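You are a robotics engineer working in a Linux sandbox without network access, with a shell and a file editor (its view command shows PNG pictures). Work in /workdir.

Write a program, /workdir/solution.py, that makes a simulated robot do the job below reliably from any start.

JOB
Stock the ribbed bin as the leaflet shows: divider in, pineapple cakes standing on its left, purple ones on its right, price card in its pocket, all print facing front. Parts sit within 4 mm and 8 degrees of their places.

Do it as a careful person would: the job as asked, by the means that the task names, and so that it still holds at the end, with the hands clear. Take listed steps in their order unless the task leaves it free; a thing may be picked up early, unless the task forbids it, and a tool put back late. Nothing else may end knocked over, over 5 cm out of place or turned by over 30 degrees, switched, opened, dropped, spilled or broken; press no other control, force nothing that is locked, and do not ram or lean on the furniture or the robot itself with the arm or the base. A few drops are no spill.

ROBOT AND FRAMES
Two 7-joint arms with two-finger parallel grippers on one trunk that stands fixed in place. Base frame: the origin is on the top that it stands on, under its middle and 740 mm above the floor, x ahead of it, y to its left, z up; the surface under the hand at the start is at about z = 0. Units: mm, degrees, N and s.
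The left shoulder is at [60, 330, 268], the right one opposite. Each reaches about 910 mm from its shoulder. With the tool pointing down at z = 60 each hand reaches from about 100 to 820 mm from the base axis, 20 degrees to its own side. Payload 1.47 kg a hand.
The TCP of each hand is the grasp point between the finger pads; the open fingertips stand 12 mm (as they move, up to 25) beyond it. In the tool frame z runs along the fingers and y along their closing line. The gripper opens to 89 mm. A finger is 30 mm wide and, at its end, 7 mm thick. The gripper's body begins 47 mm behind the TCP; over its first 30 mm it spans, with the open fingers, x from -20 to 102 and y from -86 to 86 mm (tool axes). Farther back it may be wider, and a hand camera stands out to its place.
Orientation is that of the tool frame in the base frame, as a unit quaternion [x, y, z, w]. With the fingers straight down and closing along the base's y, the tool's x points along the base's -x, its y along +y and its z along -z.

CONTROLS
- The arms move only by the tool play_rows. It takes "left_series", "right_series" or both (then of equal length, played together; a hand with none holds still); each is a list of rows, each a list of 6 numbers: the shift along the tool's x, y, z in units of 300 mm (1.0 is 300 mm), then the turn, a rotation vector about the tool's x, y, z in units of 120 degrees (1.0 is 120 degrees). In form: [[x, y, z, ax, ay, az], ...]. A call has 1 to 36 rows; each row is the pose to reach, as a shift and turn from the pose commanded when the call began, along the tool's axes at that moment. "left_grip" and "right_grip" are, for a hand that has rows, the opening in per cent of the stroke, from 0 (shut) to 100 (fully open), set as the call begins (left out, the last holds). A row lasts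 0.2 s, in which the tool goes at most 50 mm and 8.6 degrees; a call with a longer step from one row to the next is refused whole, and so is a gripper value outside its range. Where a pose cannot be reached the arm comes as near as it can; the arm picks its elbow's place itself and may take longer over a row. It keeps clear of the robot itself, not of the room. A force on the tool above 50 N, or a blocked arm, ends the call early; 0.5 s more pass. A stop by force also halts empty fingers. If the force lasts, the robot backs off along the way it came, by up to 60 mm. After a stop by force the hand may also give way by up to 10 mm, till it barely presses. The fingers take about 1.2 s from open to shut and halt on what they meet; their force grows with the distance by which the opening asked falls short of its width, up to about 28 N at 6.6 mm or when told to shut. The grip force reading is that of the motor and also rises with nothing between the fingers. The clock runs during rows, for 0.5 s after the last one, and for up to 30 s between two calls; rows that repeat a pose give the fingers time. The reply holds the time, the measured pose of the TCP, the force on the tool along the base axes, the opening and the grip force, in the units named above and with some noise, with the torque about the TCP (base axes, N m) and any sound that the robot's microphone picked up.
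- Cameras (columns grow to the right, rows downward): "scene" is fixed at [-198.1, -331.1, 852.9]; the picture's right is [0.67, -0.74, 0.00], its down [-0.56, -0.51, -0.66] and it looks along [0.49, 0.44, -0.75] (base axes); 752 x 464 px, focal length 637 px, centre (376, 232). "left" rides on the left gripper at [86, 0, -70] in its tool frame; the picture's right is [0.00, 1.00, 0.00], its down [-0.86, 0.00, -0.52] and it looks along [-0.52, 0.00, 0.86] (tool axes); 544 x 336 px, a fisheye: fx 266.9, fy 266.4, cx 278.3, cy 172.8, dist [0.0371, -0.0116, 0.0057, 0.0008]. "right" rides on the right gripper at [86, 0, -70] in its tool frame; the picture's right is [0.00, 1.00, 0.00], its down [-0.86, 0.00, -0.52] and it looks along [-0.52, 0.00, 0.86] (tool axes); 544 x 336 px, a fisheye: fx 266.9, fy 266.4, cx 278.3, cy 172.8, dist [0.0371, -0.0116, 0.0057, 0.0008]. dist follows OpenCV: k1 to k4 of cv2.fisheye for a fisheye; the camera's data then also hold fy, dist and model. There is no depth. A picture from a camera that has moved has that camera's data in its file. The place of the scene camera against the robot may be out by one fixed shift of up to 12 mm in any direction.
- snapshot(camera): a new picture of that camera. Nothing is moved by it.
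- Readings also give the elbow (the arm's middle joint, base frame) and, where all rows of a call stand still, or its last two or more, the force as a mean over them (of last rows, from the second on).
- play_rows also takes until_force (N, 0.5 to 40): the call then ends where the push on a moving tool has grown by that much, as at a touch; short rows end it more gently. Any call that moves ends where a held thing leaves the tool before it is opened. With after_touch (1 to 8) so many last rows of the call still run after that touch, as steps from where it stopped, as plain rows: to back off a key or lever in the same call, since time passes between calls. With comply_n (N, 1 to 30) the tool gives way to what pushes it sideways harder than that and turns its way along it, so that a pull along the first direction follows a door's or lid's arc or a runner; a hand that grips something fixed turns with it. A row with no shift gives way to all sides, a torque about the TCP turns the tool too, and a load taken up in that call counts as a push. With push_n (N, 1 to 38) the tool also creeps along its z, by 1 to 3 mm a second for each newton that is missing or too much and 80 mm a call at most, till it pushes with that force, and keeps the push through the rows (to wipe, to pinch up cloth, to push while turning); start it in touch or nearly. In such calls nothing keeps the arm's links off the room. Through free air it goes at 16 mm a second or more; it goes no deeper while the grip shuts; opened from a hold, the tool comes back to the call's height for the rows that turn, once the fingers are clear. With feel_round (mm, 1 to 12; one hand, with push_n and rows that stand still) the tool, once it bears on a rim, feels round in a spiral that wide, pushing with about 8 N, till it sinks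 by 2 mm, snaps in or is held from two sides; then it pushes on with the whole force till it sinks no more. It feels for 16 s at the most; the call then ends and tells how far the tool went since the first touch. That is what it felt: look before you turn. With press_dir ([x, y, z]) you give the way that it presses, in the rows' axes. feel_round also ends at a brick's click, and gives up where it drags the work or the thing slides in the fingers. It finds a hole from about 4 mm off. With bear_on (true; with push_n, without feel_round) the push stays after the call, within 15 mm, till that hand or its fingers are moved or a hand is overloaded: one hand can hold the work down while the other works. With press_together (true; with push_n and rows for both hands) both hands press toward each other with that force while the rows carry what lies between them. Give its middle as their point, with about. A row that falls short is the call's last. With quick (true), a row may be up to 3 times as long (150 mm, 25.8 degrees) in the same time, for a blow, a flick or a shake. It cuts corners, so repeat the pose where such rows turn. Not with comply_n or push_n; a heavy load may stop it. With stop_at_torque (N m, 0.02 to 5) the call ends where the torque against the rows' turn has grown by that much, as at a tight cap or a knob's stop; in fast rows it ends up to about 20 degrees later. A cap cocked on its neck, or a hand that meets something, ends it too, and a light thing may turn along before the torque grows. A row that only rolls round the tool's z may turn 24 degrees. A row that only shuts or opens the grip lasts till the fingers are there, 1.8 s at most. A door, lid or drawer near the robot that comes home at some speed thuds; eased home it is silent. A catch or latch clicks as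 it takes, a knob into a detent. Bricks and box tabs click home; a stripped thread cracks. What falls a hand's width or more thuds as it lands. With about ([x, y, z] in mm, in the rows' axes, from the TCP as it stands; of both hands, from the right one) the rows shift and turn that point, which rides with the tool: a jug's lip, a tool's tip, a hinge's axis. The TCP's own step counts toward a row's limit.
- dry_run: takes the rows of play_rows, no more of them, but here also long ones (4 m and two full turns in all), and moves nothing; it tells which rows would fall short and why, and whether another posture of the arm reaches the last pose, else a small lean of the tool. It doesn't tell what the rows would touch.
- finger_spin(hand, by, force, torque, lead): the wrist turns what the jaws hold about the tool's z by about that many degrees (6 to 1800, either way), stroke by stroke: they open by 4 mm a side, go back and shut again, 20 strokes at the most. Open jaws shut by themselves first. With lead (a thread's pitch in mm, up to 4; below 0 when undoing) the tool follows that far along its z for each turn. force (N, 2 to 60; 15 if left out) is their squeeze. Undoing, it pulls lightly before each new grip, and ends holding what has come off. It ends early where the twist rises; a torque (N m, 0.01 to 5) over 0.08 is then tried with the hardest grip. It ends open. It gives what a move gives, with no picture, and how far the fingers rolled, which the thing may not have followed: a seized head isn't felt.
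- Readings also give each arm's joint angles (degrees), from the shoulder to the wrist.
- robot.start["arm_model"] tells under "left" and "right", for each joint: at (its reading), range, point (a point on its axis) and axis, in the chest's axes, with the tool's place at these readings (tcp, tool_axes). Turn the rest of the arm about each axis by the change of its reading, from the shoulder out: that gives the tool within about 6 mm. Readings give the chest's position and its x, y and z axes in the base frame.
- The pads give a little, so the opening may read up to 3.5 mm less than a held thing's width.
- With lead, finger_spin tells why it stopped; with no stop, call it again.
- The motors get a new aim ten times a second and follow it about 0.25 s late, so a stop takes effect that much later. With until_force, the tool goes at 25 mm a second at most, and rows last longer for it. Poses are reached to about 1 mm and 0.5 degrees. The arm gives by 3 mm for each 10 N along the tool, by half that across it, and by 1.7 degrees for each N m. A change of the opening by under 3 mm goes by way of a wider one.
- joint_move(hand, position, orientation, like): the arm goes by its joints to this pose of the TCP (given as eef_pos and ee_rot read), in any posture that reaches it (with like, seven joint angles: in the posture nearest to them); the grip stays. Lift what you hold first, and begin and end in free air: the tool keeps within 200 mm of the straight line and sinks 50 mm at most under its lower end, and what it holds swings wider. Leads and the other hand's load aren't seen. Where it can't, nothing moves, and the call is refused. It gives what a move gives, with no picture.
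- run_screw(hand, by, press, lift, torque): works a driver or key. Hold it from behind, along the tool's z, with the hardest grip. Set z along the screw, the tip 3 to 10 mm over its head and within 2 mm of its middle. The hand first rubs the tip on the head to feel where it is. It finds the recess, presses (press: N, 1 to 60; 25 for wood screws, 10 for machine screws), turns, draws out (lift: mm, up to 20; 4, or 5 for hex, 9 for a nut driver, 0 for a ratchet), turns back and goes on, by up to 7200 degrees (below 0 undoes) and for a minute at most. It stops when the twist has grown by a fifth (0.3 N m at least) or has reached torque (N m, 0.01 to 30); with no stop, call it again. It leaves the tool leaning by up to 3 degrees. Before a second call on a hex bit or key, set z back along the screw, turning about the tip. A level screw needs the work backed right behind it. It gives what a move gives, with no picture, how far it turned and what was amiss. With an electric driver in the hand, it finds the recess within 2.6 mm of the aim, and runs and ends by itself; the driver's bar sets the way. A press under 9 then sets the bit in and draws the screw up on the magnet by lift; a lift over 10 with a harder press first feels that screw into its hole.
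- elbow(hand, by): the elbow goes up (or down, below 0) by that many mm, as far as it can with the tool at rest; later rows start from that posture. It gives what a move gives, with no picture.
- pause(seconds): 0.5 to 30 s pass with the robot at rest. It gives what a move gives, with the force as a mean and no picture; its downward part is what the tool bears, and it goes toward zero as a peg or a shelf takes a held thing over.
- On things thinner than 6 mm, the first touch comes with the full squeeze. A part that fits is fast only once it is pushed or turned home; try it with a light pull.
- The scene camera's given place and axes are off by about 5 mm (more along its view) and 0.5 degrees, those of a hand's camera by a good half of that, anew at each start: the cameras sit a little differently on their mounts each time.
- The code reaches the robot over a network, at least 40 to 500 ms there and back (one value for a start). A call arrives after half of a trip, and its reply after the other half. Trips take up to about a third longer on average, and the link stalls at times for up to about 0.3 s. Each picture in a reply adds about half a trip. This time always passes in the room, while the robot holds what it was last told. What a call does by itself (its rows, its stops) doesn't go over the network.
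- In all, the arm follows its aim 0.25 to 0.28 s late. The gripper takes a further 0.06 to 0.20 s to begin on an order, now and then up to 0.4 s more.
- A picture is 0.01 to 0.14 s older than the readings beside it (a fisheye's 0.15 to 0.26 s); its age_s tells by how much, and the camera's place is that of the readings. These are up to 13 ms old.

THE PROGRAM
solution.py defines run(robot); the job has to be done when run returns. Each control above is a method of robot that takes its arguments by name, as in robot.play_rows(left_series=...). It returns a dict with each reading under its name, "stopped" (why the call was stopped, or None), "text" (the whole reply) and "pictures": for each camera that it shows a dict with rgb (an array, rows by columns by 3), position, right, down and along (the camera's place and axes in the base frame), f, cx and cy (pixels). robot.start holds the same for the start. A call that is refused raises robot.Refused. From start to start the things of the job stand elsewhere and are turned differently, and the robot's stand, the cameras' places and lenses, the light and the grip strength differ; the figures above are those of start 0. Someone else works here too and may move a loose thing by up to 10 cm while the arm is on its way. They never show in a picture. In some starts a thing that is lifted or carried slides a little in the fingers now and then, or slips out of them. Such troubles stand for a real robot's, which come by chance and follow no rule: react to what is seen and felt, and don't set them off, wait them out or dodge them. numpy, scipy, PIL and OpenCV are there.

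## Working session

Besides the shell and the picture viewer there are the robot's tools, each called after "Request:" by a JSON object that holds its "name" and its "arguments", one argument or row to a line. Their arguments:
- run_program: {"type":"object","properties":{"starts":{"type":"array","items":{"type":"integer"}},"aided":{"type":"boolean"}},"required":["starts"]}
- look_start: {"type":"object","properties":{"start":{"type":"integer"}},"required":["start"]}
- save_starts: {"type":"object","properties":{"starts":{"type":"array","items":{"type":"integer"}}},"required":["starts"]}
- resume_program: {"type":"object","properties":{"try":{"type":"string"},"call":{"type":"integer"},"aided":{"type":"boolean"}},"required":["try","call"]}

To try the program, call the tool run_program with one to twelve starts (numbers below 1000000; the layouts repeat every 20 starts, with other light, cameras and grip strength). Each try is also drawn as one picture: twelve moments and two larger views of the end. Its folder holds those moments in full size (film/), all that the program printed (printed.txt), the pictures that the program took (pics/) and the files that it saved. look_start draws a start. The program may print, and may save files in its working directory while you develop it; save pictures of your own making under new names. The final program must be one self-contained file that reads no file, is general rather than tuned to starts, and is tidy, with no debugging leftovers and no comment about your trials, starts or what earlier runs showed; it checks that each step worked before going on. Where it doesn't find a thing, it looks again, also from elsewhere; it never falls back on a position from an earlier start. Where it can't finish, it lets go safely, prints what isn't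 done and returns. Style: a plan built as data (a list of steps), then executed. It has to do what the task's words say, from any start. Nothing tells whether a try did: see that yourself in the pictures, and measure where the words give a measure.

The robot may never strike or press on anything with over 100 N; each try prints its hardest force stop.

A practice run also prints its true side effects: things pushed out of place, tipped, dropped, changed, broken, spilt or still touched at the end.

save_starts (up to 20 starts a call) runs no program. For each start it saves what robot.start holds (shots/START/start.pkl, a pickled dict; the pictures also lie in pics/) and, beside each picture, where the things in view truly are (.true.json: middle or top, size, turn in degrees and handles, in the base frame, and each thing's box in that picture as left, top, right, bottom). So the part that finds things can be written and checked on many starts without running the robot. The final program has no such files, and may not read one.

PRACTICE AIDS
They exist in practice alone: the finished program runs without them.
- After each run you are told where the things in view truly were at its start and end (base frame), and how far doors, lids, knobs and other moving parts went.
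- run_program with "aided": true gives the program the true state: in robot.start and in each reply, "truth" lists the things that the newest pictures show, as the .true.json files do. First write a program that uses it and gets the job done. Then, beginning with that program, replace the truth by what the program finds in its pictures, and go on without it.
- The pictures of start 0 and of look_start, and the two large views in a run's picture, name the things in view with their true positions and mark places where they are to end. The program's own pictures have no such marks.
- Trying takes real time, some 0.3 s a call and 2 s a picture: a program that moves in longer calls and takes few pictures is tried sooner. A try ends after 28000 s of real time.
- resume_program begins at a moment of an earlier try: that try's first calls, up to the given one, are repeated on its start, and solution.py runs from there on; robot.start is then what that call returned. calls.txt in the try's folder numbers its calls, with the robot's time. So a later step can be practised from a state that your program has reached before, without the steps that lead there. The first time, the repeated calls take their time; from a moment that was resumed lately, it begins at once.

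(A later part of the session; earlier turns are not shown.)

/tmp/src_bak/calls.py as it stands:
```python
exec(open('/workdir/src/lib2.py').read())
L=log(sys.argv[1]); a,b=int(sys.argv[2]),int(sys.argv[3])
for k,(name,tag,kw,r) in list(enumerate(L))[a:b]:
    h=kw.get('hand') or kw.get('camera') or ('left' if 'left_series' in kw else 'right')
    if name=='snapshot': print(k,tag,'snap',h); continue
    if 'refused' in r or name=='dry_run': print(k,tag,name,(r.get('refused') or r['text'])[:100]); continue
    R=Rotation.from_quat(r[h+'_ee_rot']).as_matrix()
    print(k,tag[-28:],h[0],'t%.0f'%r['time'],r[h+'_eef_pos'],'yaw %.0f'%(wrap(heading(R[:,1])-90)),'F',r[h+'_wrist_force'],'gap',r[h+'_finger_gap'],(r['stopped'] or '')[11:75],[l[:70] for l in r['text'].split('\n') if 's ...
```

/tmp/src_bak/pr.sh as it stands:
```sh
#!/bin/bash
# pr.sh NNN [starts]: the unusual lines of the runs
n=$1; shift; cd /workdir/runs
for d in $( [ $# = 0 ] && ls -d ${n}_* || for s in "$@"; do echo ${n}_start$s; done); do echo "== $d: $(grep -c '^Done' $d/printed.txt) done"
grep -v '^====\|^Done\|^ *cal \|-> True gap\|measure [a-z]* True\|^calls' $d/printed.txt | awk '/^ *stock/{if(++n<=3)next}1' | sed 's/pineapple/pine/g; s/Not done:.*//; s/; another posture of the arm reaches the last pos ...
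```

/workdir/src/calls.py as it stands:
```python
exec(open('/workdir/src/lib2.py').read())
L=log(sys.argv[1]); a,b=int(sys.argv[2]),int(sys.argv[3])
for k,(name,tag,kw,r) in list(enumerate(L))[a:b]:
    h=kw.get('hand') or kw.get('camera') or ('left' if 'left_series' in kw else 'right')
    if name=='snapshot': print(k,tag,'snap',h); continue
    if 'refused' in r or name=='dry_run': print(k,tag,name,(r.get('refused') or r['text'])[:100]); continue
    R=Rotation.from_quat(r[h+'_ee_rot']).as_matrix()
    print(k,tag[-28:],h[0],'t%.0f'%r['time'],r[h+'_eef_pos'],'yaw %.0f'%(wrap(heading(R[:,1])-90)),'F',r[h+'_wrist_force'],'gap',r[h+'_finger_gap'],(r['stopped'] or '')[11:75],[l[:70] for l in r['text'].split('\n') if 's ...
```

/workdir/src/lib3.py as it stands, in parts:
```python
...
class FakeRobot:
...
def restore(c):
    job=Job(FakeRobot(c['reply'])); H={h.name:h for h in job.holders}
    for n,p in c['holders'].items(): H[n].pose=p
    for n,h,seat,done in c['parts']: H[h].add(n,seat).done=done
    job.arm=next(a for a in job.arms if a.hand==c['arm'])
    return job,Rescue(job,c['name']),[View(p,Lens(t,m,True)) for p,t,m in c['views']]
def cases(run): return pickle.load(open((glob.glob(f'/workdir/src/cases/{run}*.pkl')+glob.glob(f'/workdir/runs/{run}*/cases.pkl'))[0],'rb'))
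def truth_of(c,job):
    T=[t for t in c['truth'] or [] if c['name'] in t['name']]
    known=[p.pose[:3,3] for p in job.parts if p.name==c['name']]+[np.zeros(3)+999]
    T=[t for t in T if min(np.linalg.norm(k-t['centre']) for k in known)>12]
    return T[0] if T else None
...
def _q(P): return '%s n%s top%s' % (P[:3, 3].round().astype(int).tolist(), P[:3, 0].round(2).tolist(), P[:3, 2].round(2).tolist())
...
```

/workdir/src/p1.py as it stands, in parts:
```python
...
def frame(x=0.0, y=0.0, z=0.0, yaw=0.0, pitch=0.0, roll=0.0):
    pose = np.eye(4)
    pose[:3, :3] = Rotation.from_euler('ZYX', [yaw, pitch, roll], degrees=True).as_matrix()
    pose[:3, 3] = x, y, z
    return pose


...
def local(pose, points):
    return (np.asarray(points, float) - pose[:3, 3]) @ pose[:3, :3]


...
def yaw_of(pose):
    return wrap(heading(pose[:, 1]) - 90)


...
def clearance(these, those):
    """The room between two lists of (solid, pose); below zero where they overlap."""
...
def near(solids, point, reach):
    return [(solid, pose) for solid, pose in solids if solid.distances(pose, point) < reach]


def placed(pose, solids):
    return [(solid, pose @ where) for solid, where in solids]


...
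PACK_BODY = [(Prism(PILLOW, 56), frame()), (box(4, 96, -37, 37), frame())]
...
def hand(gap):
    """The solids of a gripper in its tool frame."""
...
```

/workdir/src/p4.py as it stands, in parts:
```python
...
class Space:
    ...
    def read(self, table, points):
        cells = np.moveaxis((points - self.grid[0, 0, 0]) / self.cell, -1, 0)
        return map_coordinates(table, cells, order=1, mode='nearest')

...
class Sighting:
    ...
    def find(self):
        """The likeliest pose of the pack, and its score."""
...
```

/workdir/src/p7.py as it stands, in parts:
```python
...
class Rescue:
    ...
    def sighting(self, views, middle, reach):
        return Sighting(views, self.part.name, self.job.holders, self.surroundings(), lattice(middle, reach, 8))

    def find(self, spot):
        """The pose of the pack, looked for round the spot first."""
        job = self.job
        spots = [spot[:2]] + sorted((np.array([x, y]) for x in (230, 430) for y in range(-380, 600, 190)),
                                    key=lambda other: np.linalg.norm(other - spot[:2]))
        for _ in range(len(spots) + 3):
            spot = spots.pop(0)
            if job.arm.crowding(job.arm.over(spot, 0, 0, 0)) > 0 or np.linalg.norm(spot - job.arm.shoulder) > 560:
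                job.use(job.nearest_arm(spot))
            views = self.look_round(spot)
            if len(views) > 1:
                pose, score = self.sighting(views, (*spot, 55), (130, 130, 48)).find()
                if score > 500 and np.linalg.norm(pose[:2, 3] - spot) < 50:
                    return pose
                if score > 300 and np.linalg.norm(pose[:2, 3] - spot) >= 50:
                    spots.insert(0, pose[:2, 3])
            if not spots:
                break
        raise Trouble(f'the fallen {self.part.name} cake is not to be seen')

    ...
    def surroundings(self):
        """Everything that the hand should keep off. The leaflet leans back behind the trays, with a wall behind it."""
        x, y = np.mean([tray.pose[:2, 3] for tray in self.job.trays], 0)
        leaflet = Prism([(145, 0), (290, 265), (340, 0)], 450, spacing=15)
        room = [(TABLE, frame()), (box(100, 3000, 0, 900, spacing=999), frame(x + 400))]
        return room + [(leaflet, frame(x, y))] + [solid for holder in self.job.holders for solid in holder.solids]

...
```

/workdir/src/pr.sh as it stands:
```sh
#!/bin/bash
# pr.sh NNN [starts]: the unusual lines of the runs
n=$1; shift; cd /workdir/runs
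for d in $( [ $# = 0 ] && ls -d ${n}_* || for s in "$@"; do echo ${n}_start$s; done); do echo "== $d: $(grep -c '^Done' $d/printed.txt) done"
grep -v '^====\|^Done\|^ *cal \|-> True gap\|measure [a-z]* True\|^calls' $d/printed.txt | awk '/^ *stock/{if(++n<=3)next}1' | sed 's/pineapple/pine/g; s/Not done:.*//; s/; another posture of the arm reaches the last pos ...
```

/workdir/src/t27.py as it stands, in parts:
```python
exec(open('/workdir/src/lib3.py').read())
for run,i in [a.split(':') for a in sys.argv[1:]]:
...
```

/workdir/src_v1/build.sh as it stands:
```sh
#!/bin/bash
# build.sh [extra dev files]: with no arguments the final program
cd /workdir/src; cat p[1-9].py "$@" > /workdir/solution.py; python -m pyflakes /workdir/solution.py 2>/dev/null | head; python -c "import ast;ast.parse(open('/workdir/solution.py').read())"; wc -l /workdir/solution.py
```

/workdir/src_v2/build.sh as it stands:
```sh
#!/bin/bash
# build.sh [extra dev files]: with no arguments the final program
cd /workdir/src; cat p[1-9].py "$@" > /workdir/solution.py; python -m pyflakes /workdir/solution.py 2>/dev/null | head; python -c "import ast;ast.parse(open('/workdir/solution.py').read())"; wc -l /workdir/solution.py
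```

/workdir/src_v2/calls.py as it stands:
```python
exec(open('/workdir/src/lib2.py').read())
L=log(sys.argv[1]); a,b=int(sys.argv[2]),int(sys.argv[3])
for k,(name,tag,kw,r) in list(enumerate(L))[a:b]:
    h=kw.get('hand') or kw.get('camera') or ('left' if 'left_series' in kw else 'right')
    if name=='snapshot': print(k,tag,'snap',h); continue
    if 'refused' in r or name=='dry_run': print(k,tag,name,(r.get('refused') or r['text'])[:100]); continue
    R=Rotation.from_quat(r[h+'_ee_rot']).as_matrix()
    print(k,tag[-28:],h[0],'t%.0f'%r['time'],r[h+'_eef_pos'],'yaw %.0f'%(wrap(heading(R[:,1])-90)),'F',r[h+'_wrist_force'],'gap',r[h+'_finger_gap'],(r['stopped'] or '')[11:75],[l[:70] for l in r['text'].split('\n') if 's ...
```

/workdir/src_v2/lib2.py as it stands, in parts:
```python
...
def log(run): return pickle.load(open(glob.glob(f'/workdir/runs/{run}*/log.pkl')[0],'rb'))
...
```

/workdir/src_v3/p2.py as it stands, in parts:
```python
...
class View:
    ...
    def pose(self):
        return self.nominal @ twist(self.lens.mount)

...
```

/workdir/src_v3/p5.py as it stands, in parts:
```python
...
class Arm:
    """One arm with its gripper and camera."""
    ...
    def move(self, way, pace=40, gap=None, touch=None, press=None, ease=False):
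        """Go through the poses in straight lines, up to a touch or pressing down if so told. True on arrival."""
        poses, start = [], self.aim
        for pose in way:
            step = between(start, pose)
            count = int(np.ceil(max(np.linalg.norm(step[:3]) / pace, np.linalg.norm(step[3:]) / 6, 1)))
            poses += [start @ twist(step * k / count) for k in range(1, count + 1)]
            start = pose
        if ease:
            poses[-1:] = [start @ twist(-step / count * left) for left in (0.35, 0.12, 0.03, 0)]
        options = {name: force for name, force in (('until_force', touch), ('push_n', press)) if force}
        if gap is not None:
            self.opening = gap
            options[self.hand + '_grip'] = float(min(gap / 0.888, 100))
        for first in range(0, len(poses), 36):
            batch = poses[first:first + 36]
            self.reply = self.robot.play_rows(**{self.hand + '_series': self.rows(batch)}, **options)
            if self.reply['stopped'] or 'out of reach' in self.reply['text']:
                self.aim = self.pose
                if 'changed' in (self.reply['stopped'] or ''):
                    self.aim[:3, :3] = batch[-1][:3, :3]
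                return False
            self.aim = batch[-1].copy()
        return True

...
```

View /workdir/v/a.png

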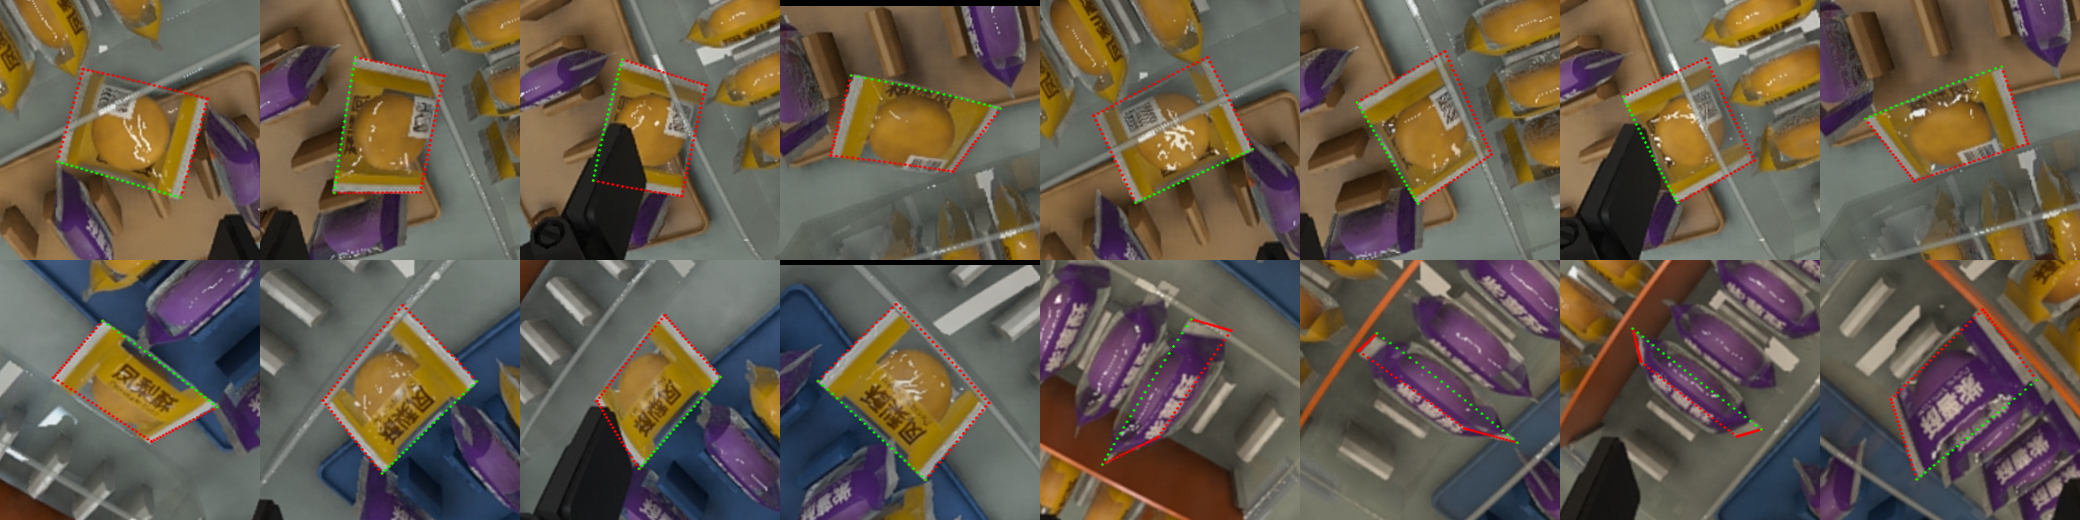

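```bash
cd /workdir/src; for s in 410 411 412 413; do cp ../runs/022_start$s/cases.pkl cases/022_start$s.pkl; rm ../runs/022_start$s/cases.pkl; done; sed -i 's/rng.uniform(-.35, 1.2)/rng.uniform(-1.2, 1.2)/' drop.py; ./build.sh drop.py spy.py; df -h /workdir | tail -1
```

```text
1632 /workdir/solution.py
/dev/vda        252G  4.3G   77G   6% /
```

Request:
{"name": "run_program", "arguments": {
  "starts": [410,411,413,402,406,409],
  "aided": true
}}

```text
start 410: the program ran to its end; ended at 160 s after 96 calls; force stops 0; side effects: none; picture: runs/024_start410/film.png
truly, at the start (base frame, mm): ribbed cake bin middle [262.0, 82.0, 53.0], turned -82.0 degrees; bin divider middle [273.0, 459.0, 52.0], turned -88.0 degrees; sleeved price card middle [285.0, -245.0, 37.0], turned -180.0 degrees; purple yam cake pack middle [189.0, 355.0, 45.0], turned -88.0 degrees; pineapple cake pack middle [233.0, 357.0, 45.0], turned -88.0 degrees; pineapple cake pack middle [277.0, 358.0, 45.0], turned 92.0 degrees; purple yam cake pack middle [321.0, 360.0, 45.0], turned -88.0 degrees; pineapple cake pack middle [365.0, 362.0, 45.0], turned -88.0 degrees; purple yam cake pack middle [197.0, -145.0, 45.0], turned 90.0 degrees; pineapple cake pack middle [241.0, -145.0, 45.0], turned -90.0 degrees; purple yam cake pack middle [285.0, -145.0, 45.0], turned -90.0 degrees; pineapple cake pack middle [329.0, -145.0, 45.0], turned -90.0 degrees; purple yam cake pack middle [373.0, -145.0, 45.0], turned -90.0 degrees; cake display leaflet middle [530.0, 79.0, 133.0], turned -91.0 degrees; blue cake tray middle [285.0, -180.0, 23.0], turned -90.0 degrees; brown cake tray middle [276.0, 393.0, 23.0], turned -88.0 degrees
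truly, at the end (base frame, mm): ribbed cake bin middle [263.0, 82.0, 53.0], turned -82.0 degrees; bin divider middle [268.0, 83.0, 48.0], turned -82.0 degrees; sleeved price card middle [285.0, -245.0, 37.0], turned -180.0 degrees; purple yam cake pack middle [189.0, 355.0, 45.0], turned -88.0 degrees; pineapple cake pack middle [233.0, 357.0, 45.0], turned -88.0 degrees; pineapple cake pack middle [277.0, 358.0, 45.0], turned 92.0 degrees; purple yam cake pack middle [321.0, 360.0, 45.0], turned -88.0 degrees; pineapple cake pack middle [365.0, 362.0, 45.0], turned -88.0 degrees; purple yam cake pack middle [196.0, -145.0, 45.0], turned 91.0 degrees; pineapple cake pack middle [252.0, -79.0, 38.0], turned 155.0 degrees; purple yam cake pack middle [287.0, -145.0, 45.0], turned -90.0 degrees; pineapple cake pack middle [329.0, -145.0, 45.0], turned -90.0 degrees; purple yam cake pack middle [373.0, -145.0, 45.0], turned -90.0 degrees; brown cake tray middle [276.0, 393.0, 23.0], turned -88.0 degrees; blue cake tray middle [285.0, -180.0, 23.0], turned -90.0 degrees
m the front; purple cake in slot 4 from the front; purple cake in slot 3 from the front; purple cake in slot 2 from the front; purple cake in slot 1 from the front; price card in its pocket
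calls 97
============================================================================================================================================================================================================================================================================================================================================================================================================================================================================================================================================================================================================================================================================================================================================================================================================================================================================================================================================================================================================================================================================================================================================================================================================================================================================================================================================================================================================================================================================================================================================================================================================================================================================================================================================================================================================================================================================================================================================================================================================================================================================================================================================================================================================================================================================================================================================================================================

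start 411: the program ran to its end; ended at 899 s after 499 calls; force stops 0; side effects: face bin is still touched; picture: runs/024_start411/film.png
truly, at the start (base frame, mm): ribbed cake bin middle [230.0, 38.0, 53.0], turned -76.0 degrees; bin divider middle [285.0, 376.0, 52.0], turned -90.0 degrees; sleeved price card middle [285.0, -295.0, 37.0], turned -180.0 degrees; purple yam cake pack middle [197.0, 275.0, 45.0], turned -90.0 degrees; pineapple cake pack middle [241.0, 275.0, 45.0], turned -90.0 degrees; pineapple cake pack middle [285.0, 275.0, 45.0], turned 90.0 degrees; purple yam cake pack middle [329.0, 275.0, 45.0], turned -90.0 degrees; pineapple cake pack middle [373.0, 275.0, 45.0], turned -90.0 degrees; purple yam cake pack middle [197.0, -195.0, 45.0], turned 90.0 degrees; pineapple cake pack middle [241.0, -195.0, 45.0], turned -90.0 degrees; purple yam cake pack middle [285.0, -195.0, 45.0], turned -90.0 degrees; pineapple cake pack middle [329.0, -195.0, 45.0], turned -90.0 degrees; purple yam cake pack middle [373.0, -195.0, 45.0], turned -90.0 degrees; cake display leaflet middle [526.0, 40.0, 133.0], turned -90.0 degrees; blue cake tray middle [285.0, -230.0, 23.0], turned -90.0 degrees; brown cake tray middle [285.0, 310.0, 23.0], turned -90.0 degrees
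truly, at the end (base frame, mm): ribbed cake bin middle [183.0, 31.0, 53.0], turned -79.0 degrees; bin divider middle [186.0, 32.0, 48.0], turned -79.0 degrees; sleeved price card middle [285.0, -295.0, 37.0], turned -180.0 degrees; purple yam cake pack middle [296.0, -2.0, 52.0], turned -79.0 degrees; pineapple cake pack middle [225.0, 94.0, 41.0], turned -79.0 degrees; pineapple cake pack middle [269.0, 100.0, 41.0], turned -79.0 degrees; purple yam cake pack middle [329.0, 275.0, 45.0], turned -90.0 degrees; pineapple cake pack middle [181.0, 88.0, 41.0], turned -79.0 degrees; purple yam cake pack middle [196.0, -195.0, 45.0], turned 90.0 degrees; pineapple cake pack middle [139.0, 76.0, 41.0], turned -79.0 degrees; purple yam cake pack middle [283.0, -195.0, 45.0], turned -90.0 degrees; pineapple cake pack middle [93.0, 68.0, 41.0], turned -79.0 degrees; purple yam cake pack middle [374.0, -195.0, 45.0], turned -90.0 degrees; blue cake tray middle [285.0, -230.0, 23.0], turned -90.0 degrees; brown cake tray middle [285.0, 310.0, 23.0], turned -90.0 degrees
 the front; purple cake in slot 4 from the front; purple cake in slot 3 from the front; purple cake in slot 2 from the front; purple cake in slot 1 from the front; price card in its pocket
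calls 500
============================================================================================================================================================================================================================================================================================================================================================================================================================================================================================================================================================================================================================================================================================================================================================================================================================================================================================================================================================================================================================================================================================================================================================================================================================================================================================================================================================================================================================================================================================================================================================================================================================================================================================================================================================================================================================================================================================================================================================================================================================================================================================================================================================================================================================================================================================================================================================================================

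start 413: the program ran to its end; ended at 1303 s after 703 calls; force stops 0; side effects: none; picture: runs/024_start413/film.png
truly, at the start (base frame, mm): ribbed cake bin middle [359.0, -42.0, 53.0], turned -86.0 degrees; bin divider middle [382.0, 318.0, 52.0], turned -92.0 degrees; sleeved price card middle [385.0, -345.0, 37.0], turned -180.0 degrees; purple yam cake pack middle [290.0, 220.0, 45.0], turned -92.0 degrees; pineapple cake pack middle [334.0, 218.0, 45.0], turned -92.0 degrees; pineapple cake pack middle [378.0, 217.0, 45.0], turned 88.0 degrees; purple yam cake pack middle [422.0, 215.0, 45.0], turned -92.0 degrees; pineapple cake pack middle [466.0, 213.0, 45.0], turned -92.0 degrees; purple yam cake pack middle [297.0, -245.0, 45.0], turned 90.0 degrees; pineapple cake pack middle [341.0, -245.0, 45.0], turned -90.0 degrees; purple yam cake pack middle [385.0, -245.0, 45.0], turned -90.0 degrees; pineapple cake pack middle [429.0, -245.0, 45.0], turned -90.0 degrees; purple yam cake pack middle [473.0, -245.0, 45.0], turned -90.0 degrees; blue cake tray middle [385.0, -280.0, 23.0], turned -90.0 degrees; brown cake tray middle [380.0, 252.0, 23.0], turned -92.0 degrees; cake display leaflet middle [626.0, -10.0, 133.0], turned -90.0 degrees
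truly, at the end (base frame, mm): ribbed cake bin middle [359.0, -42.0, 53.0], turned -86.0 degrees; bin divider middle [363.0, -42.0, 48.0], turned -86.0 degrees; sleeved price card middle [228.0, -52.0, 65.0], turned -86.0 degrees; purple yam cake pack middle [373.0, -95.0, 41.0], turned -86.0 degrees; pineapple cake pack middle [363.0, 11.0, 41.0], turned -86.0 degrees; pineapple cake pack middle [452.0, 19.0, 41.0], turned -86.0 degrees; purple yam cake pack middle [460.0, -88.0, 41.0], turned -86.0 degrees; pineapple cake pack middle [408.0, 15.0, 41.0], turned -86.0 degrees; purple yam cake pack middle [416.0, -92.0, 41.0], turned -86.0 degrees; pineapple cake pack middle [321.0, 10.0, 41.0], turned -86.0 degrees; purple yam cake pack middle [282.0, -100.0, 41.0], turned -86.0 degrees; pineapple cake pack middle [275.0, 7.0, 41.0], turned -86.0 degrees; purple yam cake pack middle [329.0, -97.0, 41.0], turned -86.0 degrees; blue cake tray middle [385.0, -279.0, 23.0], turned -90.0 degrees; brown cake tray middle [380.0, 252.0, 23.0], turned -92.0 degrees
-54.0|3.1) ca(-139,0.0|4.8) pi(88,54.0|2.6) pi(0,54.0|1.5) di(-4,0.0|0.0) pi(44,54.0|2.5) pi(-44,54.0|2.3) pu(88,-54.0|1.6) pu(0,-54.0|3.1) pu(-88,-54.0|1.9)
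Done: price card in its pocket
calls 704
============================================================================================================================================================================================================================================================================================================================================================================================================================================================================================================================================================================================================================================================================================================================================================================================================================================================================================================================================================================================================================================================================================================================================================================================================================================================================================================================================================================================================================================================================================================================================================================================================================================================================================================================================================================================================================================================================================================================================================================================================================================================================================================================================================================================================================================================================================================================================================================================

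start 402: the program ran to its end; ended at 840 s after 509 calls; force stops 0; side effects: none; picture: runs/024_start402/film.png
truly, at the start (base frame, mm): ribbed cake bin middle [359.0, 5.0, 53.0], turned -84.0 degrees; bin divider middle [377.0, 317.0, 52.0], turned -90.0 degrees; sleeved price card middle [385.0, -345.0, 37.0], turned -180.0 degrees; purple yam cake pack middle [289.0, 216.0, 45.0], turned -90.0 degrees; pineapple cake pack middle [333.0, 216.0, 45.0], turned -90.0 degrees; pineapple cake pack middle [377.0, 216.0, 45.0], turned 90.0 degrees; purple yam cake pack middle [421.0, 216.0, 45.0], turned -90.0 degrees; pineapple cake pack middle [465.0, 215.0, 45.0], turned -90.0 degrees; purple yam cake pack middle [297.0, -245.0, 45.0], turned 90.0 degrees; pineapple cake pack middle [341.0, -245.0, 45.0], turned -90.0 degrees; purple yam cake pack middle [385.0, -245.0, 45.0], turned -90.0 degrees; pineapple cake pack middle [429.0, -245.0, 45.0], turned -90.0 degrees; purple yam cake pack middle [473.0, -245.0, 45.0], turned -90.0 degrees; blue cake tray middle [385.0, -280.0, 23.0], turned -90.0 degrees; cake display leaflet middle [626.0, -10.0, 133.0], turned -90.0 degrees; brown cake tray middle [377.0, 251.0, 23.0], turned -90.0 degrees
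truly, at the end (base frame, mm): ribbed cake bin middle [360.0, 4.0, 53.0], turned -84.0 degrees; bin divider middle [365.0, 5.0, 48.0], turned -84.0 degrees; sleeved price card middle [230.0, -10.0, 65.0], turned -84.0 degrees; purple yam cake pack middle [419.0, -44.0, 41.0], turned -84.0 degrees; pineapple cake pack middle [451.0, 67.0, 41.0], turned -84.0 degrees; pineapple cake pack middle [364.0, 60.0, 41.0], turned -84.0 degrees; purple yam cake pack middle [463.0, -40.0, 41.0], turned -84.0 degrees; pineapple cake pack middle [405.0, 63.0, 41.0], turned -84.0 degrees; purple yam cake pack middle [332.0, -53.0, 41.0], turned -84.0 degrees; pineapple cake pack middle [318.0, 54.0, 41.0], turned -84.0 degrees; purple yam cake pack middle [375.0, -49.0, 41.0], turned -84.0 degrees; pineapple cake pack middle [276.0, 50.0, 41.0], turned -84.0 degrees; purple yam cake pack middle [287.0, -58.0, 41.0], turned -84.0 degrees; blue cake tray middle [385.0, -279.0, 23.0], turned -90.0 degrees; brown cake tray middle [376.0, 251.0, 23.0], turned -90.0 degrees
-54.0|2.6) ca(-139,0.0|2.9) pu(88,-54.0|3.3) di(-4,0.0|0.0) pi(88,54.0|1.5) pi(44,54.0|3.0) pi(0,54.0|4.1) pi(-44,54.0|3.4) pi(-88,54.0|2.9) pu(44,-54.0|1.4)
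Done: price card in its pocket
calls 510
============================================================================================================================================================================================================================================================================================================================================================================================================================================================================================================================================================================================================================================================================================================================================================================================================================================================================================================================================================================================================================================================================================================================================================================================================================================================================================================================================================================================================================================================================================================================================================================================================================================================================================================================================================================================================================================================================================================================================================================================================================================================================================================================================================================================================================================================================================================================================================================================

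start 406: the program ran to its end; ended at 599 s after 284 calls; force stops 0; side effects: none; picture: runs/024_start406/film.png
truly, at the start (base frame, mm): ribbed cake bin middle [347.0, 150.0, 53.0], turned -82.0 degrees; bin divider middle [377.0, 486.0, 52.0], turned -90.0 degrees; sleeved price card middle [376.0, -190.0, 37.0], turned 178.0 degrees; purple yam cake pack middle [288.0, 385.0, 45.0], turned -90.0 degrees; pineapple cake pack middle [332.0, 385.0, 45.0], turned -90.0 degrees; pineapple cake pack middle [376.0, 385.0, 45.0], turned 90.0 degrees; purple yam cake pack middle [420.0, 385.0, 45.0], turned -90.0 degrees; pineapple cake pack middle [464.0, 385.0, 45.0], turned -90.0 degrees; purple yam cake pack middle [291.0, -87.0, 45.0], turned 88.0 degrees; pineapple cake pack middle [335.0, -89.0, 45.0], turned -92.0 degrees; purple yam cake pack middle [379.0, -90.0, 45.0], turned -92.0 degrees; pineapple cake pack middle [423.0, -91.0, 45.0], turned -92.0 degrees; purple yam cake pack middle [467.0, -93.0, 45.0], turned -92.0 degrees; brown cake tray middle [376.0, 420.0, 23.0], turned -90.0 degrees; cake display leaflet middle [634.0, 130.0, 133.0], turned -89.0 degrees; blue cake tray middle [378.0, -125.0, 23.0], turned -92.0 degrees
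truly, at the end (base frame, mm): ribbed cake bin middle [351.0, 139.0, 53.0], turned -84.0 degrees; bin divider middle [355.0, 140.0, 48.0], turned -84.0 degrees; sleeved price card middle [376.0, -190.0, 37.0], turned 178.0 degrees; purple yam cake pack middle [288.0, 385.0, 45.0], turned -90.0 degrees; pineapple cake pack middle [332.0, 385.0, 45.0], turned -90.0 degrees; pineapple cake pack middle [376.0, 385.0, 45.0], turned 90.0 degrees; purple yam cake pack middle [420.0, 385.0, 45.0], turned -90.0 degrees; pineapple cake pack middle [464.0, 385.0, 45.0], turned -90.0 degrees; purple yam cake pack middle [290.0, -87.0, 45.0], turned 88.0 degrees; pineapple cake pack middle [440.0, 205.0, 41.0], turned -84.0 degrees; purple yam cake pack middle [378.0, -90.0, 45.0], turned -92.0 degrees; pineapple cake pack middle [375.0, 103.0, 56.0], turned -173.0 degrees; purple yam cake pack middle [468.0, -93.0, 45.0], turned -92.0 degrees; brown cake tray middle [376.0, 420.0, 23.0], turned -90.0 degrees; blue cake tray middle [378.0, -125.0, 23.0], turned -92.0 degrees
 the front; purple cake in slot 4 from the front; purple cake in slot 3 from the front; purple cake in slot 2 from the front; purple cake in slot 1 from the front; price card in its pocket
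calls 285
============================================================================================================================================================================================================================================================================================================================================================================================================================================================================================================================================================================================================================================================================================================================================================================================================================================================================================================================================================================================================================================================================================================================================================================================================================================================================================================================================================================================================================================================================================================================================================================================================================================================================================================================================================================================================================================================================================================================================================================================================================================================================================================================================================================================================================================================================================================================================================================================

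start 409: the program ran to its end; ended at 812 s after 486 calls; force stops 0; side effects: none; picture: runs/024_start409/film.png
truly, at the start (base frame, mm): ribbed cake bin middle [294.0, 181.0, 53.0], turned -77.0 degrees; bin divider middle [323.0, 527.0, 52.0], turned -89.0 degrees; sleeved price card middle [335.0, -145.0, 37.0], turned -180.0 degrees; purple yam cake pack middle [237.0, 424.0, 45.0], turned -89.0 degrees; pineapple cake pack middle [281.0, 425.0, 45.0], turned -89.0 degrees; pineapple cake pack middle [325.0, 427.0, 45.0], turned 91.0 degrees; purple yam cake pack middle [369.0, 428.0, 45.0], turned -89.0 degrees; pineapple cake pack middle [413.0, 429.0, 45.0], turned -89.0 degrees; purple yam cake pack middle [247.0, -45.0, 45.0], turned 90.0 degrees; pineapple cake pack middle [291.0, -45.0, 45.0], turned -90.0 degrees; purple yam cake pack middle [335.0, -45.0, 45.0], turned -90.0 degrees; pineapple cake pack middle [379.0, -45.0, 45.0], turned -90.0 degrees; purple yam cake pack middle [423.0, -45.0, 45.0], turned -90.0 degrees; brown cake tray middle [325.0, 462.0, 23.0], turned -89.0 degrees; cake display leaflet middle [576.0, 190.0, 133.0], turned -90.0 degrees; blue cake tray middle [335.0, -80.0, 23.0], turned -90.0 degrees
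truly, at the end (base frame, mm): ribbed cake bin middle [294.0, 182.0, 53.0], turned -77.0 degrees; bin divider middle [299.0, 183.0, 48.0], turned -77.0 degrees; sleeved price card middle [167.0, 153.0, 65.0], turned -77.0 degrees; purple yam cake pack middle [359.0, 142.0, 41.0], turned -77.0 degrees; pineapple cake pack middle [249.0, 226.0, 41.0], turned -77.0 degrees; pineapple cake pack middle [377.0, 256.0, 41.0], turned -77.0 degrees; purple yam cake pack middle [316.0, 131.0, 41.0], turned -77.0 degrees; pineapple cake pack middle [291.0, 236.0, 41.0], turned -77.0 degrees; purple yam cake pack middle [401.0, 152.0, 41.0], turned -77.0 degrees; pineapple cake pack middle [334.0, 246.0, 41.0], turned -77.0 degrees; purple yam cake pack middle [228.0, 111.0, 41.0], turned -77.0 degrees; pineapple cake pack middle [204.0, 216.0, 41.0], turned -77.0 degrees; purple yam cake pack middle [273.0, 121.0, 41.0], turned -77.0 degrees; brown cake tray middle [322.0, 461.0, 23.0], turned -89.0 degrees
9,0.0|4.7) pi(0,54.0|2.6) pu(0,-54.0|2.7) pi(88,54.0|2.8) pi(-44,54.0|2.0) di(-4,0.0|0.0) pi(44,54.0|2.0) pu(88,-54.0|1.1) pu(44,-54.0|1.9) pu(-88,-54.0|2.4)
Done: price card in its pocket
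calls 487
============================================================================================================================================================================================================================================================================================================================================================================================================================================================================================================================================================================================================================================================================================================================================================================================================================================================================================================================================================================================================================================================================================================================================================================================================================================================================================================================================================================================================================================================================================================================================================================================================================================================================================================================================================================================================================================================================================================================================================================================================================================================================================================================================================================================================================================================================================================================================================================================
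```

```bash
cd /workdir/src; W=150 ./pr.sh 024 410 411 406 | grep -v 'can_reach\|The p' | sed 's/get.<genexpr>.g.//; s/stopped in row [0-9]* (\w* hand)//'
```

```text
== 024_start410: 1 done
 DROP at f=0.30 [264.8, -59.2, 197.0, -87.6]
 sight 4 views [252, -80, 38] n[0.32, -0.6, -0.73] top[-0.58, -0.74, 0.35] score 3453
 choices rooms [-5.5, -5.5, -6.3, -6.3, -6.3, -6.3] at[-6, 20, 20] z[0.5, -0.61, -0.61] y[0.87, 0.35, 0.35] x[-0.0, 0.71, -0.71]
 Stopped: the fallen pine cake is out of reach. 
== 024_start411: 6 done
 DROP at f=0.80 [288.1, 143.3, 197.0, 100.5]
 sight 4 views [304, 95, 53] n[0.9, 0.18, 0.39] top[0.21, -0.98, -0.04] score 1317
 LOST SIGHT of bin
 sight 4 views [303, 97, 53] n[0.9, 0.22, 0.37] top[0.25, -0.97, -0.03] score 1395
 choices rooms [14.3, 11.6, 10.5, 4.0, 8.9, 6.0] at[0, 30, 0] z[-0.0, -1.0, 0.0] y[-1.0, -0.0, -0.0] x[-0.0, 0.0, 1.0]
 take left [292.6, 93.5, 81.1, 103.7] tilt 22 gap 56 -> gap 30.1 t=178
 sight 3 views [321, -9, 258] n[0.01, 0.36, -0.93] top[1.0, 0.01, 0.01] score 2214
 inspect at[0, 29, 0] z[0.0, -1.0, -0.02] y[-1.0, 0.0, -0.0] x[-0.0, -0.02, 1.0]
 handed at[0, -18, 30] z[0.0, 0.0, -1.0] y[-1.0, 0.0, 0.0] x[-0.0, -1.0, -0.0] gap 29.9
 stood in brown tray t=230
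 stock brown tray [284.9, 309.9, 0.0, 179.9]: pi'(-88,35.0|2.2) pu'(-44,35.0|1.8) pi(0,35.0|1.8) pu'(88,35.0|1.8) pi'(44,35.0|0.8)
 DROP at f=0.00 [319.1, -195.3, 197.0, -85.4]
 sight 4 views [324, -196, 46] n[1.0, 0.0, -0.04] top[0.04, -0.0, 1.0] score 1434
 slotted in blue tray
 stock blue tray [284.0, -230.3, 0.0, 0.1]: pu'(-88,35.0|1.7) pu(0,35.0|1.1) pu(88,35.0|1.6) ca(0,-65.0|2.1) pi(44,35.0|0.8)
 DROP at f=1.00 [345.4, 12.4, 203.0, -81.8]
 sight 4 views [341, 11, 54] n[0.93, 0.22, -0.3] top[0.3, 0.06, 0.95] score 2135
 choices rooms [4.0, 4.0, 2.7, 2.7, 2.5, 2.5] at[-3, 0, 41] z[0.26, 0.0, -0.97] y[-0.97, 0.0, -0.26] x[-0.0, -1.0, -0.0]
 take left [350.3, 12.4, 93.2, 103.3] tilt 3 gap 56 -> gap 55.6 t=514
 LOST SIGHT of bin
 LOST SIGHT of bin
 LOST SIGHT of bin
 LOST SIGHT of bin
 sight 4 views [334, 9, 53] n[0.87, 0.2, -0.46] top[0.44, 0.11, 0.89] score 2060
 choices rooms [4.0, 4.0, 4.7, 4.7, 4.4, 4.4] at[-3, 0, 30] z[0.26, 0.0, -0.97] y[-0.97, 0.0, -0.26] x[-0.0, -1.0, -0.0]
 take left [344.3, 11.9, 80.4, 103.1] tilt 12 gap 56 -> gap 56.2 t=566
 LOST SIGHT of bin
 sight 4 views [327, 9, 53] n[0.87, 0.19, -0.45] top[0.44, 0.1, 0.89] score 1947
 choices rooms [3.8, 4.2, 4.2, 4.2, 4.2, 8.8] at[-3, 0, 30] z[0.26, -0.0, -0.97] y[0.97, 0.0, 0.26] x[-0.0, 1.0, -0.0]
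 take right [336.9, 11.2, 81.3, -77.8] tilt 12 gap 56 -> gap 55.9 t=622
 sight 4 views [319, 7, 54] n[0.86, 0.2, -0.46] top[0.45, 0.1, 0.89] score 1761
 choices rooms [4.8, 4.8, 4.0, 4.0, 6.7, 7.0] at[-6, 0, 28] z[0.5, 0.0, -0.87] y[-0.87, 0.0, -0.5] x[-0.0, -1.0, -0.0]
 take left [326.9, 8.5, 82.1, 102.8] tilt 2 gap 56 -> gap 56.2 t=675
 sight 4 views [317, 6, 52] n[0.86, 0.19, -0.47] top[0.45, 0.1, 0.89] score 2173
 choices rooms [3.2, 4.3, 3.6, 3.6, 6.2, 6.4] at[-3, 0, 30] z[0.26, 0.0, -0.97] y[-0.97, 0.0, -0.26] x[-0.0, -1.0, -0.0]
 take left [328.0, 8.6, 79.3, 102.5] tilt 13 gap 56 -> gap 56.4 t=724
 LOST SIGHT of bin
 LOST SIGHT of bin
 sight 4 views [311, 4, 53] n[0.87, 0.18, -0.46] top[0.45, 0.12, 0.89] score 1957
 choices rooms [3.6, 4.4, 4.0, 4.0, 6.8, 6.6] at[-3, 0, 30] z[0.26, -0.0, -0.97] y[0.97, 0.0, 0.26] x[-0.0, 1.0, -0.0]
 take right [321.1, 6.7, 81.1, -78.1] tilt 13 gap 56 -> gap 55.6 t=780
 LOST SIGHT of bin
 LOST SIGHT of bin
 LOST SIGHT of bin
 LOST SIGHT of bin
 sight 4 views [303, 3, 55] n[0.86, 0.18, -0.47] top[0.46, 0.1, 0.88] score 1723
 choices rooms [3.8, 5.2, 5.2, 4.2, 4.2, 8.9] at[-3, 0, 30] z[0.26, 0.0, -0.97] y[-0.97, 0.0, -0.26] x[-0.0, -1.0, -0.0]
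 take left [313.4, 5.4, 82.3, 102.0] tilt 13 gap 56 -> gap 55.8 t=840
 LOST SIGHT of bin
 sight 4 views [296, 0, 53] n[0.88, 0.16, -0.45] top[0.44, 0.11, 0.89] score 1996
 choices rooms [3.5, 3.9, 3.9, 3.8, 3.8, 6.4] at[-3, 0, 30] z[0.26, -0.0, -0.97] y[0.97, 0.0, 0.26] x[-0.0, 1.0, -0.0]
 take right [306.4, 2.5, 81.2, -79.0] tilt 12 gap 56 -> gap 55.9 t=893
 Stopped: the fallen purple cake cannot be stood up. 
== 024_start406: 2 done
 DROP at f=0.62 [398.7, 94.9, 197.0, -86.4]
 sight 4 views [392, 96, 56] n[-0.2, -0.1, -0.97] top[0.16, -0.99, 0.07] score 4841
 choices rooms [-1.3, -1.3, -1.3, -1.3, -2.3, -2.3] at[-6, -20, 34] z[0.5, 0.43, -0.75] y[0.87, -0.25, 0.43] x[-0.0, 0.87, 0.5]
 slide left [391.8, 95.8, 92.0, 98.2] -> [371.3, 117.7, 92.0, 98.2] tilt 0
 sight 4 views [374, 116, 54] n[0.16, -0.03, -0.99] top[0.13, -0.99, 0.05] score 4861
 choices rooms [3.0, 3.0, 3.2, 3.2, 3.0, 3.3] at[-7, 26, 0] z[1.0, -0.0, -0.0] y[0.0, 0.0, 1.0] x[0.0, 1.0, -0.0]
 take left [398.8, 119.7, 64.5, -172.6] tilt 9 gap 88 -> gap 87.8 t=288
 LOST SIGHT of bin
 LOST SIGHT of bin
 LOST SIGHT of bin
 sight 4 views [378, 113, 54] n[0.17, -0.05, -0.98] top[0.12, -0.99, 0.07] score 4618
 choices rooms [2.9, 3.2, 2.4, 2.8, 3.1, 3.2] at[-7, 28, 0] z[0.94, -0.34, -0.0] y[0.0, 0.0, 1.0] x[0.34, 0.94, -0.0]
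 take left [404.3, 117.4, 65.5, -173.1] tilt 11 gap 88 -> gap 88.1 t=343
 sight 4 views [377, 112, 54] n[0.17, -0.04, -0.98] top[0.12, -0.99, 0.06] score 4469
 choices rooms [3.2, 3.0, 2.2, 3.3, 3.2, 3.1] at[-11, 0, 0] z[1.0, -0.0, -0.0] y[0.0, 0.0, 1.0] x[0.0, 1.0, -0.0]
 slide left [377.3, 112.3, 89.0, 97.4] -> [405.9, 121.3, 89.0, 97.4] tilt 0
 sight 4 views [394, 114, 55] n[-0.12, -0.06, -0.99] top[0.11, -0.99, 0.05] score 4655
 choices rooms [2.8, 2.9, 3.0, 2.8, 2.9, 3.0] at[-7, 0, 0] z[1.0, -0.0, -0.0] y[0.0, 0.0, 1.0] x[0.0, 1.0, -0.0]
 take left [394.9, 114.4, 62.1, -173.6] tilt 8 gap 88 -> gap 87.9 t=442
 sight 4 views [395, 112, 54] n[-0.11, -0.08, -0.99] top[0.1, -0.99, 0.06] score 4685
 choices rooms [3.0, 2.8, 3.2, 3.0, 2.8, 2.9] at[-7, -26, 0] z[1.0, -0.0, -0.0] y[0.0, 0.0, 1.0] x[0.0, 1.0, -0.0]
 take left [370.2, 109.9, 64.4, -174.0] tilt 8 gap 88 -> gap 87.7 t=496
 sight 4 views [395, 109, 55] n[-0.1, -0.06, -0.99] top[0.09, -0.99, 0.05] score 4729
 choices rooms [3.6, 3.6, 3.6, 3.1, 1.9, 3.9] at[-11, 26, 0] z[1.0, -0.0, -0.0] y[0.0, 0.0, 1.0] x[0.0, 1.0, -0.0]
 slide left [394.6, 109.3, 88.3, 95.1] -> [334.6, 109.2, 88.3, 95.1] tilt 0
 sight 4 views [374, 106, 55] n[0.06, -0.07, -1.0] top[0.1, -0.99, 0.08] score 4552
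 choices rooms [2.1, 2.4, 2.0, 2.4, 2.0, 2.1] at[-7, 26, 0] z[1.0, -0.0, -0.0] y[0.0, 0.0, 1.0] x[0.0, 1.0, -0.0]
 take left [399.2, 109.6, 63.4, -174.2] tilt 5 gap 88 -> gap 88.0 t=593
 Stopped: the fallen pine cake cannot be stood up. 
```

```bash
cd /workdir/src; cat > t37.py <<'E'
exec(open('/workdir/src/lib3.py').read())
run=sys.argv[1]; L=log(run); C=cases(run)
for i in map(int,sys.argv[2:]):
    c=C[i]; job,res,V=restore(c); P,sc=res.sighting(V,*c['args'][:2]).find(); t=truth_of(c,job); tb=[x for x in c['truth'] if 'ribbed' in x['name']]
    print(i,_q(P),t and t['centre'],'bin est',(job.bin.pose@frame(-8.5))[:2,3].round(1),round(yaw_of(job.bin.pose),1),tb and (tb[0]['centre'],tb[0]['yaw']+90))
    things=near(res.surroundings(),P[:3,3],250)
    for k in range(c['call']+1,len(L)):
        name,tag,kw,r=L[k]
        if 'look_round' in tag or 'inspect' in tag: break
        if name!='play_rows': continue
        h='left' if 'left_series' in kw else 'right'; A=Arm(FakeRobot(r),h); H=placed(A.pose,hand(A.gap))
        cl=sorted([(round(float(clearance([hh],[t])),1),j,np.ptp(t[0].corners,axis=0).round().tolist()) for t in things+placed(P,PACK_BODY) for j,hh in enumerate(H)])[:2]
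        print('  ',k,tag[-14:],local(job.bin.pose,A.pose[:3,3]).round(),'F',r[h+'_wrist_force'],'gap',A.gap,(r['stopped'] or '')[-30:],cl)
E
python t37.py 024_start411 4 5; python t37.py 024_start406 1 3; python calls.py 024_start411 490 510
```

```text
4 [341, 11, 54] n[0.93, 0.22, -0.3] top[0.3, 0.06, 0.95] [342.0, 10.0, 52.0] bin est [228.9  38. ] 13.5 ([229.0, 38.0, 53.0], 14.0)
   304 oach.grip.move [105. -53. 200.] F [0.0, -0.3, 0.1] gap 56.1  [(71.9, 1, [3.0, 219.0, 105.0]), (71.9, 1, [258.0, 3.0, 105.0])]
   305 r>.g.take.move [106. -53. 138.] F [-0.4, 0.4, -0.5] gap 56.1  [(10.3, 1, [3.0, 219.0, 105.0]), (27.0, 0, [30.0, 56.0, 75.0])]
   306 r>.g.take.move [104. -52.  93.] F [-0.1, 0.0, -0.3] gap 56.1  [(4.7, 1, [3.0, 219.0, 105.0]), (8.8, 3, [3.0, 219.0, 105.0])]
   307 take.grip.move [106. -54.  95.] F [3.1, 0.7, 1.9] gap 34.0  [(-3.4, 1, [3.0, 219.0, 105.0]), (-3.0, 0, [30.0, 56.0, 75.0])]
   308 r>.g.take.move [103. -52. 108.] F [-0.9, 1.1, -5.5] gap 30.4  [(-5.4, 1, [3.0, 219.0, 105.0]), (4.2, 0, [30.0, 56.0, 75.0])]
   309 r>.g.take.move [104. -52. 101.] F [1.3, 1.0, -0.1] gap 29.8 , as far along as the tool got [(-4.7, 1, [3.0, 219.0, 105.0]), (-1.2, 0, [30.0, 56.0, 75.0])]
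   310 take.grip.move [103. -53. 101.] F [0.0, 0.0, -0.5] gap 55.6  [(3.6, 1, [3.0, 219.0, 105.0]), (11.5, 0, [30.0, 56.0, 75.0])]
   311 r>.g.take.move [105. -53. 131.] F [0.3, 0.1, -0.8] gap 55.6  [(4.5, 1, [3.0, 219.0, 105.0]), (21.7, 1, [30.0, 56.0, 75.0])]
   312 take.rise.move [104. -54. 199.] F [0.5, 0.6, 0.6] gap 55.6  [(71.0, 1, [3.0, 219.0, 105.0]), (71.0, 1, [258.0, 3.0, 105.0])]
5 [334, 9, 53] n[0.87, 0.2, -0.46] top[0.44, 0.11, 0.89] [334.0, 9.0, 52.0] bin est [219.2  37.6] 12.9 ([219.0, 37.0, 53.0], 13.0)
   331 oach.grip.move [117. -52. 199.] F [-0.5, 0.1, 0.3] gap 55.5  [(66.3, 1, [3.0, 219.0, 105.0]), (66.4, 1, [258.0, 3.0, 105.0])]
   332 r>.g.take.move [117. -53. 125.] F [-0.5, -0.7, -0.6] gap 55.5  [(12.9, 1, [3.0, 219.0, 105.0]), (19.2, 1, [30.0, 56.0, 75.0])]
   333 r>.g.take.move [109. -54.  81.] F [0.4, -0.3, 0.2] gap 55.5  [(4.6, 1, [3.0, 219.0, 105.0]), (9.1, 0, [30.0, 56.0, 75.0])]
   334 take.grip.move [111. -54.  83.] F [2.5, 1.0, 2.2] gap 39.9  [(-1.3, 1, [3.0, 219.0, 105.0]), (-0.3, 0, [30.0, 56.0, 75.0])]
   335 r>.g.take.move [108. -53.  95.] F [1.7, -0.5, -4.2] gap 36.0  [(-1.5, 1, [3.0, 219.0, 105.0]), (0.2, 1, [30.0, 56.0, 75.0])]
   336 r>.g.take.move [108. -53.  90.] F [1.0, 1.0, -0.3] gap 35.5 , as far along as the tool got [(-1.3, 1, [3.0, 219.0, 105.0]), (0.3, 1, [30.0, 56.0, 75.0])]
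   337 take.grip.move [108. -54.  90.] F [0.6, 0.2, -0.1] gap 56.2  [(4.3, 1, [3.0, 219.0, 105.0]), (10.2, 1, [30.0, 56.0, 75.0])]
   338 r>.g.take.move [116. -53. 118.] F [0.6, 0.1, 0.3] gap 56.2  [(12.2, 1, [3.0, 219.0, 105.0]), (17.4, 1, [4.0, 96.0, 74.0])]
   339 take.rise.move [114. -53. 199.] F [-0.3, -0.5, 0.1] gap 56.2  [(65.5, 1, [3.0, 219.0, 105.0]), (65.6, 1, [258.0, 3.0, 105.0])]
1 [374, 116, 54] n[0.16, -0.03, -0.99] top[0.13, -0.99, 0.05] [375.0, 116.0, 56.0] bin est [347.5 151.7] 8.0 ([347.0, 150.0, 53.0], 8.0)
   137 oach.grip.move [ 31. -36. 200.] F [0.3, 0.1, 0.3] gap 87.5  [(73.9, 0, [258.0, 3.0, 105.0]), (80.8, 1, [3.0, 252.0, 88.0])]
   138 r>.g.take.move [ 31. -36. 109.] F [-0.1, 0.5, 0.8] gap 87.5  [(5.0, 1, [3.0, 252.0, 88.0]), (15.6, 0, [258.0, 3.0, 105.0])]
   139 r>.g.take.move [ 38. -39.  64.] F [-0.8, -0.5, -0.1] gap 87.5  [(2.6, 1, [3.0, 252.0, 88.0]), (3.7, 3, [3.0, 252.0, 88.0])]
   140 take.grip.move [ 38. -39.  65.] F [-0.5, 2.8, 0.7] gap 76.7  [(-1.5, 1, [3.0, 252.0, 88.0]), (-0.5, 3, [3.0, 252.0, 88.0])]
   141 r>.g.take.move [ 38. -38.  77.] F [-0.5, -0.1, -5.8] gap 76.7  [(-1.5, 1, [3.0, 252.0, 88.0]), (0.7, 0, [30.0, 56.0, 75.0])]
   142 r>.g.take.move [ 38. -39.  74.] F [-1.3, 0.0, -1.9] gap 76.7 , as far along as the tool got [(-1.6, 1, [3.0, 252.0, 88.0]), (0.8, 1, [4.0, 96.0, 74.0])]
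   143 take.grip.move [ 38. -39.  75.] F [0.0, 0.0, -0.3] gap 87.8  [(3.0, 1, [3.0, 252.0, 88.0]), (6.3, 0, [30.0, 56.0, 75.0])]
   144 r>.g.take.move [ 34. -37. 104.] F [-0.6, -0.9, 0.8] gap 87.8  [(4.2, 1, [3.0, 252.0, 88.0]), (14.4, 0, [258.0, 3.0, 105.0])]
   145 take.rise.move [ 34. -37. 201.] F [-0.1, 0.3, 0.2] gap 87.8  [(75.3, 0, [258.0, 3.0, 105.0]), (81.3, 1, [3.0, 252.0, 88.0])]
3 [377, 112, 54] n[0.17, -0.04, -0.98] top[0.12, -0.99, 0.06] [377.0, 112.0, 56.0] bin est [349.8 148.3] 6.6 ([350.0, 147.0, 53.0], 7.0)
   185 oach.grip.move [ 15. -39. 200.] F [-0.2, -0.4, -0.2] gap 15.8  [(70.2, 0, [258.0, 3.0, 105.0]), (70.2, 1, [258.0, 3.0, 105.0])]
   186 >.g.slide.move [ 15. -39. 109.] F [1.0, -0.2, -0.1] gap 15.8  [(10.9, 1, [30.0, 56.0, 75.0]), (13.4, 0, [30.0, 56.0, 75.0])]
   187 >.g.slide.move [ 15. -39.  97.] F [0.8, 0.6, 1.3] gap 15.8 , as far along as the tool got [(-0.6, 1, [30.0, 56.0, 75.0]), (3.2, 0, [30.0, 56.0, 75.0])]
   188 >.g.slide.move [ 44. -33.  97.] F [-0.7, 0.1, 1.4] gap 16.1  [(-1.6, 0, [30.0, 56.0, 75.0]), (6.9, 1, [4.0, 96.0, 74.0])]
   189 lide.rise.move [ 43. -34. 184.] F [0.5, 0.0, -0.5] gap 15.5  [(57.4, 0, [258.0, 3.0, 105.0]), (57.4, 1, [258.0, 3.0, 105.0])]
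490 get.<genexpr>.g.take.move r t878 [306.6, 2.1, 80.0] yaw -79 F [-0.4, -0.4, 0.3] gap 55.9  
491 t.<genexpr>.g.take.grip.move r t884 [311.0, 2.3, 81.6] yaw -79 F [7.1, 0.8, -0.1] gap 41.0  
492 get.<genexpr>.g.take.move r t886 [309.8, 1.1, 95.3] yaw -79 F [7.1, 0.6, -4.2] gap 39.9  
493 get.<genexpr>.g.take.move r t889 [311.6, 1.8, 83.6] yaw -79 F [1.2, 0.1, 0.4] gap 39.4 row 8 (right hand): the force on the tool changed by as much as  
494 t.<genexpr>.g.take.grip.move r t890 [311.5, 1.7, 83.5] yaw -79 F [-0.2, 0.0, -0.2] gap 55.9  
495 get.<genexpr>.g.take.move r t891 [316.6, 3.5, 113.1] yaw -79 F [0.8, -0.3, -0.3] gap 55.9  
496 t.<genexpr>.g.take.rise.move r t893 [318.2, 3.7, 200.1] yaw -79 F [-0.4, -0.5, -1.0] gap 55.9  
497 withdraw.rise.move r t895 [318.0, 3.8, 199.9] yaw -79 F [-1.1, 0.2, -0.3] gap 55.9  
498 withdraw.travel r t898 [370.8, -449.5, 269.9] yaw 160 F [0.3, -0.2, -0.7] gap 55.9  
499 withdraw.rise.move l t899 [309.7, 559.9, 269.7] yaw -140 F [-0.4, -0.4, 0.8] gap 87.7  
```

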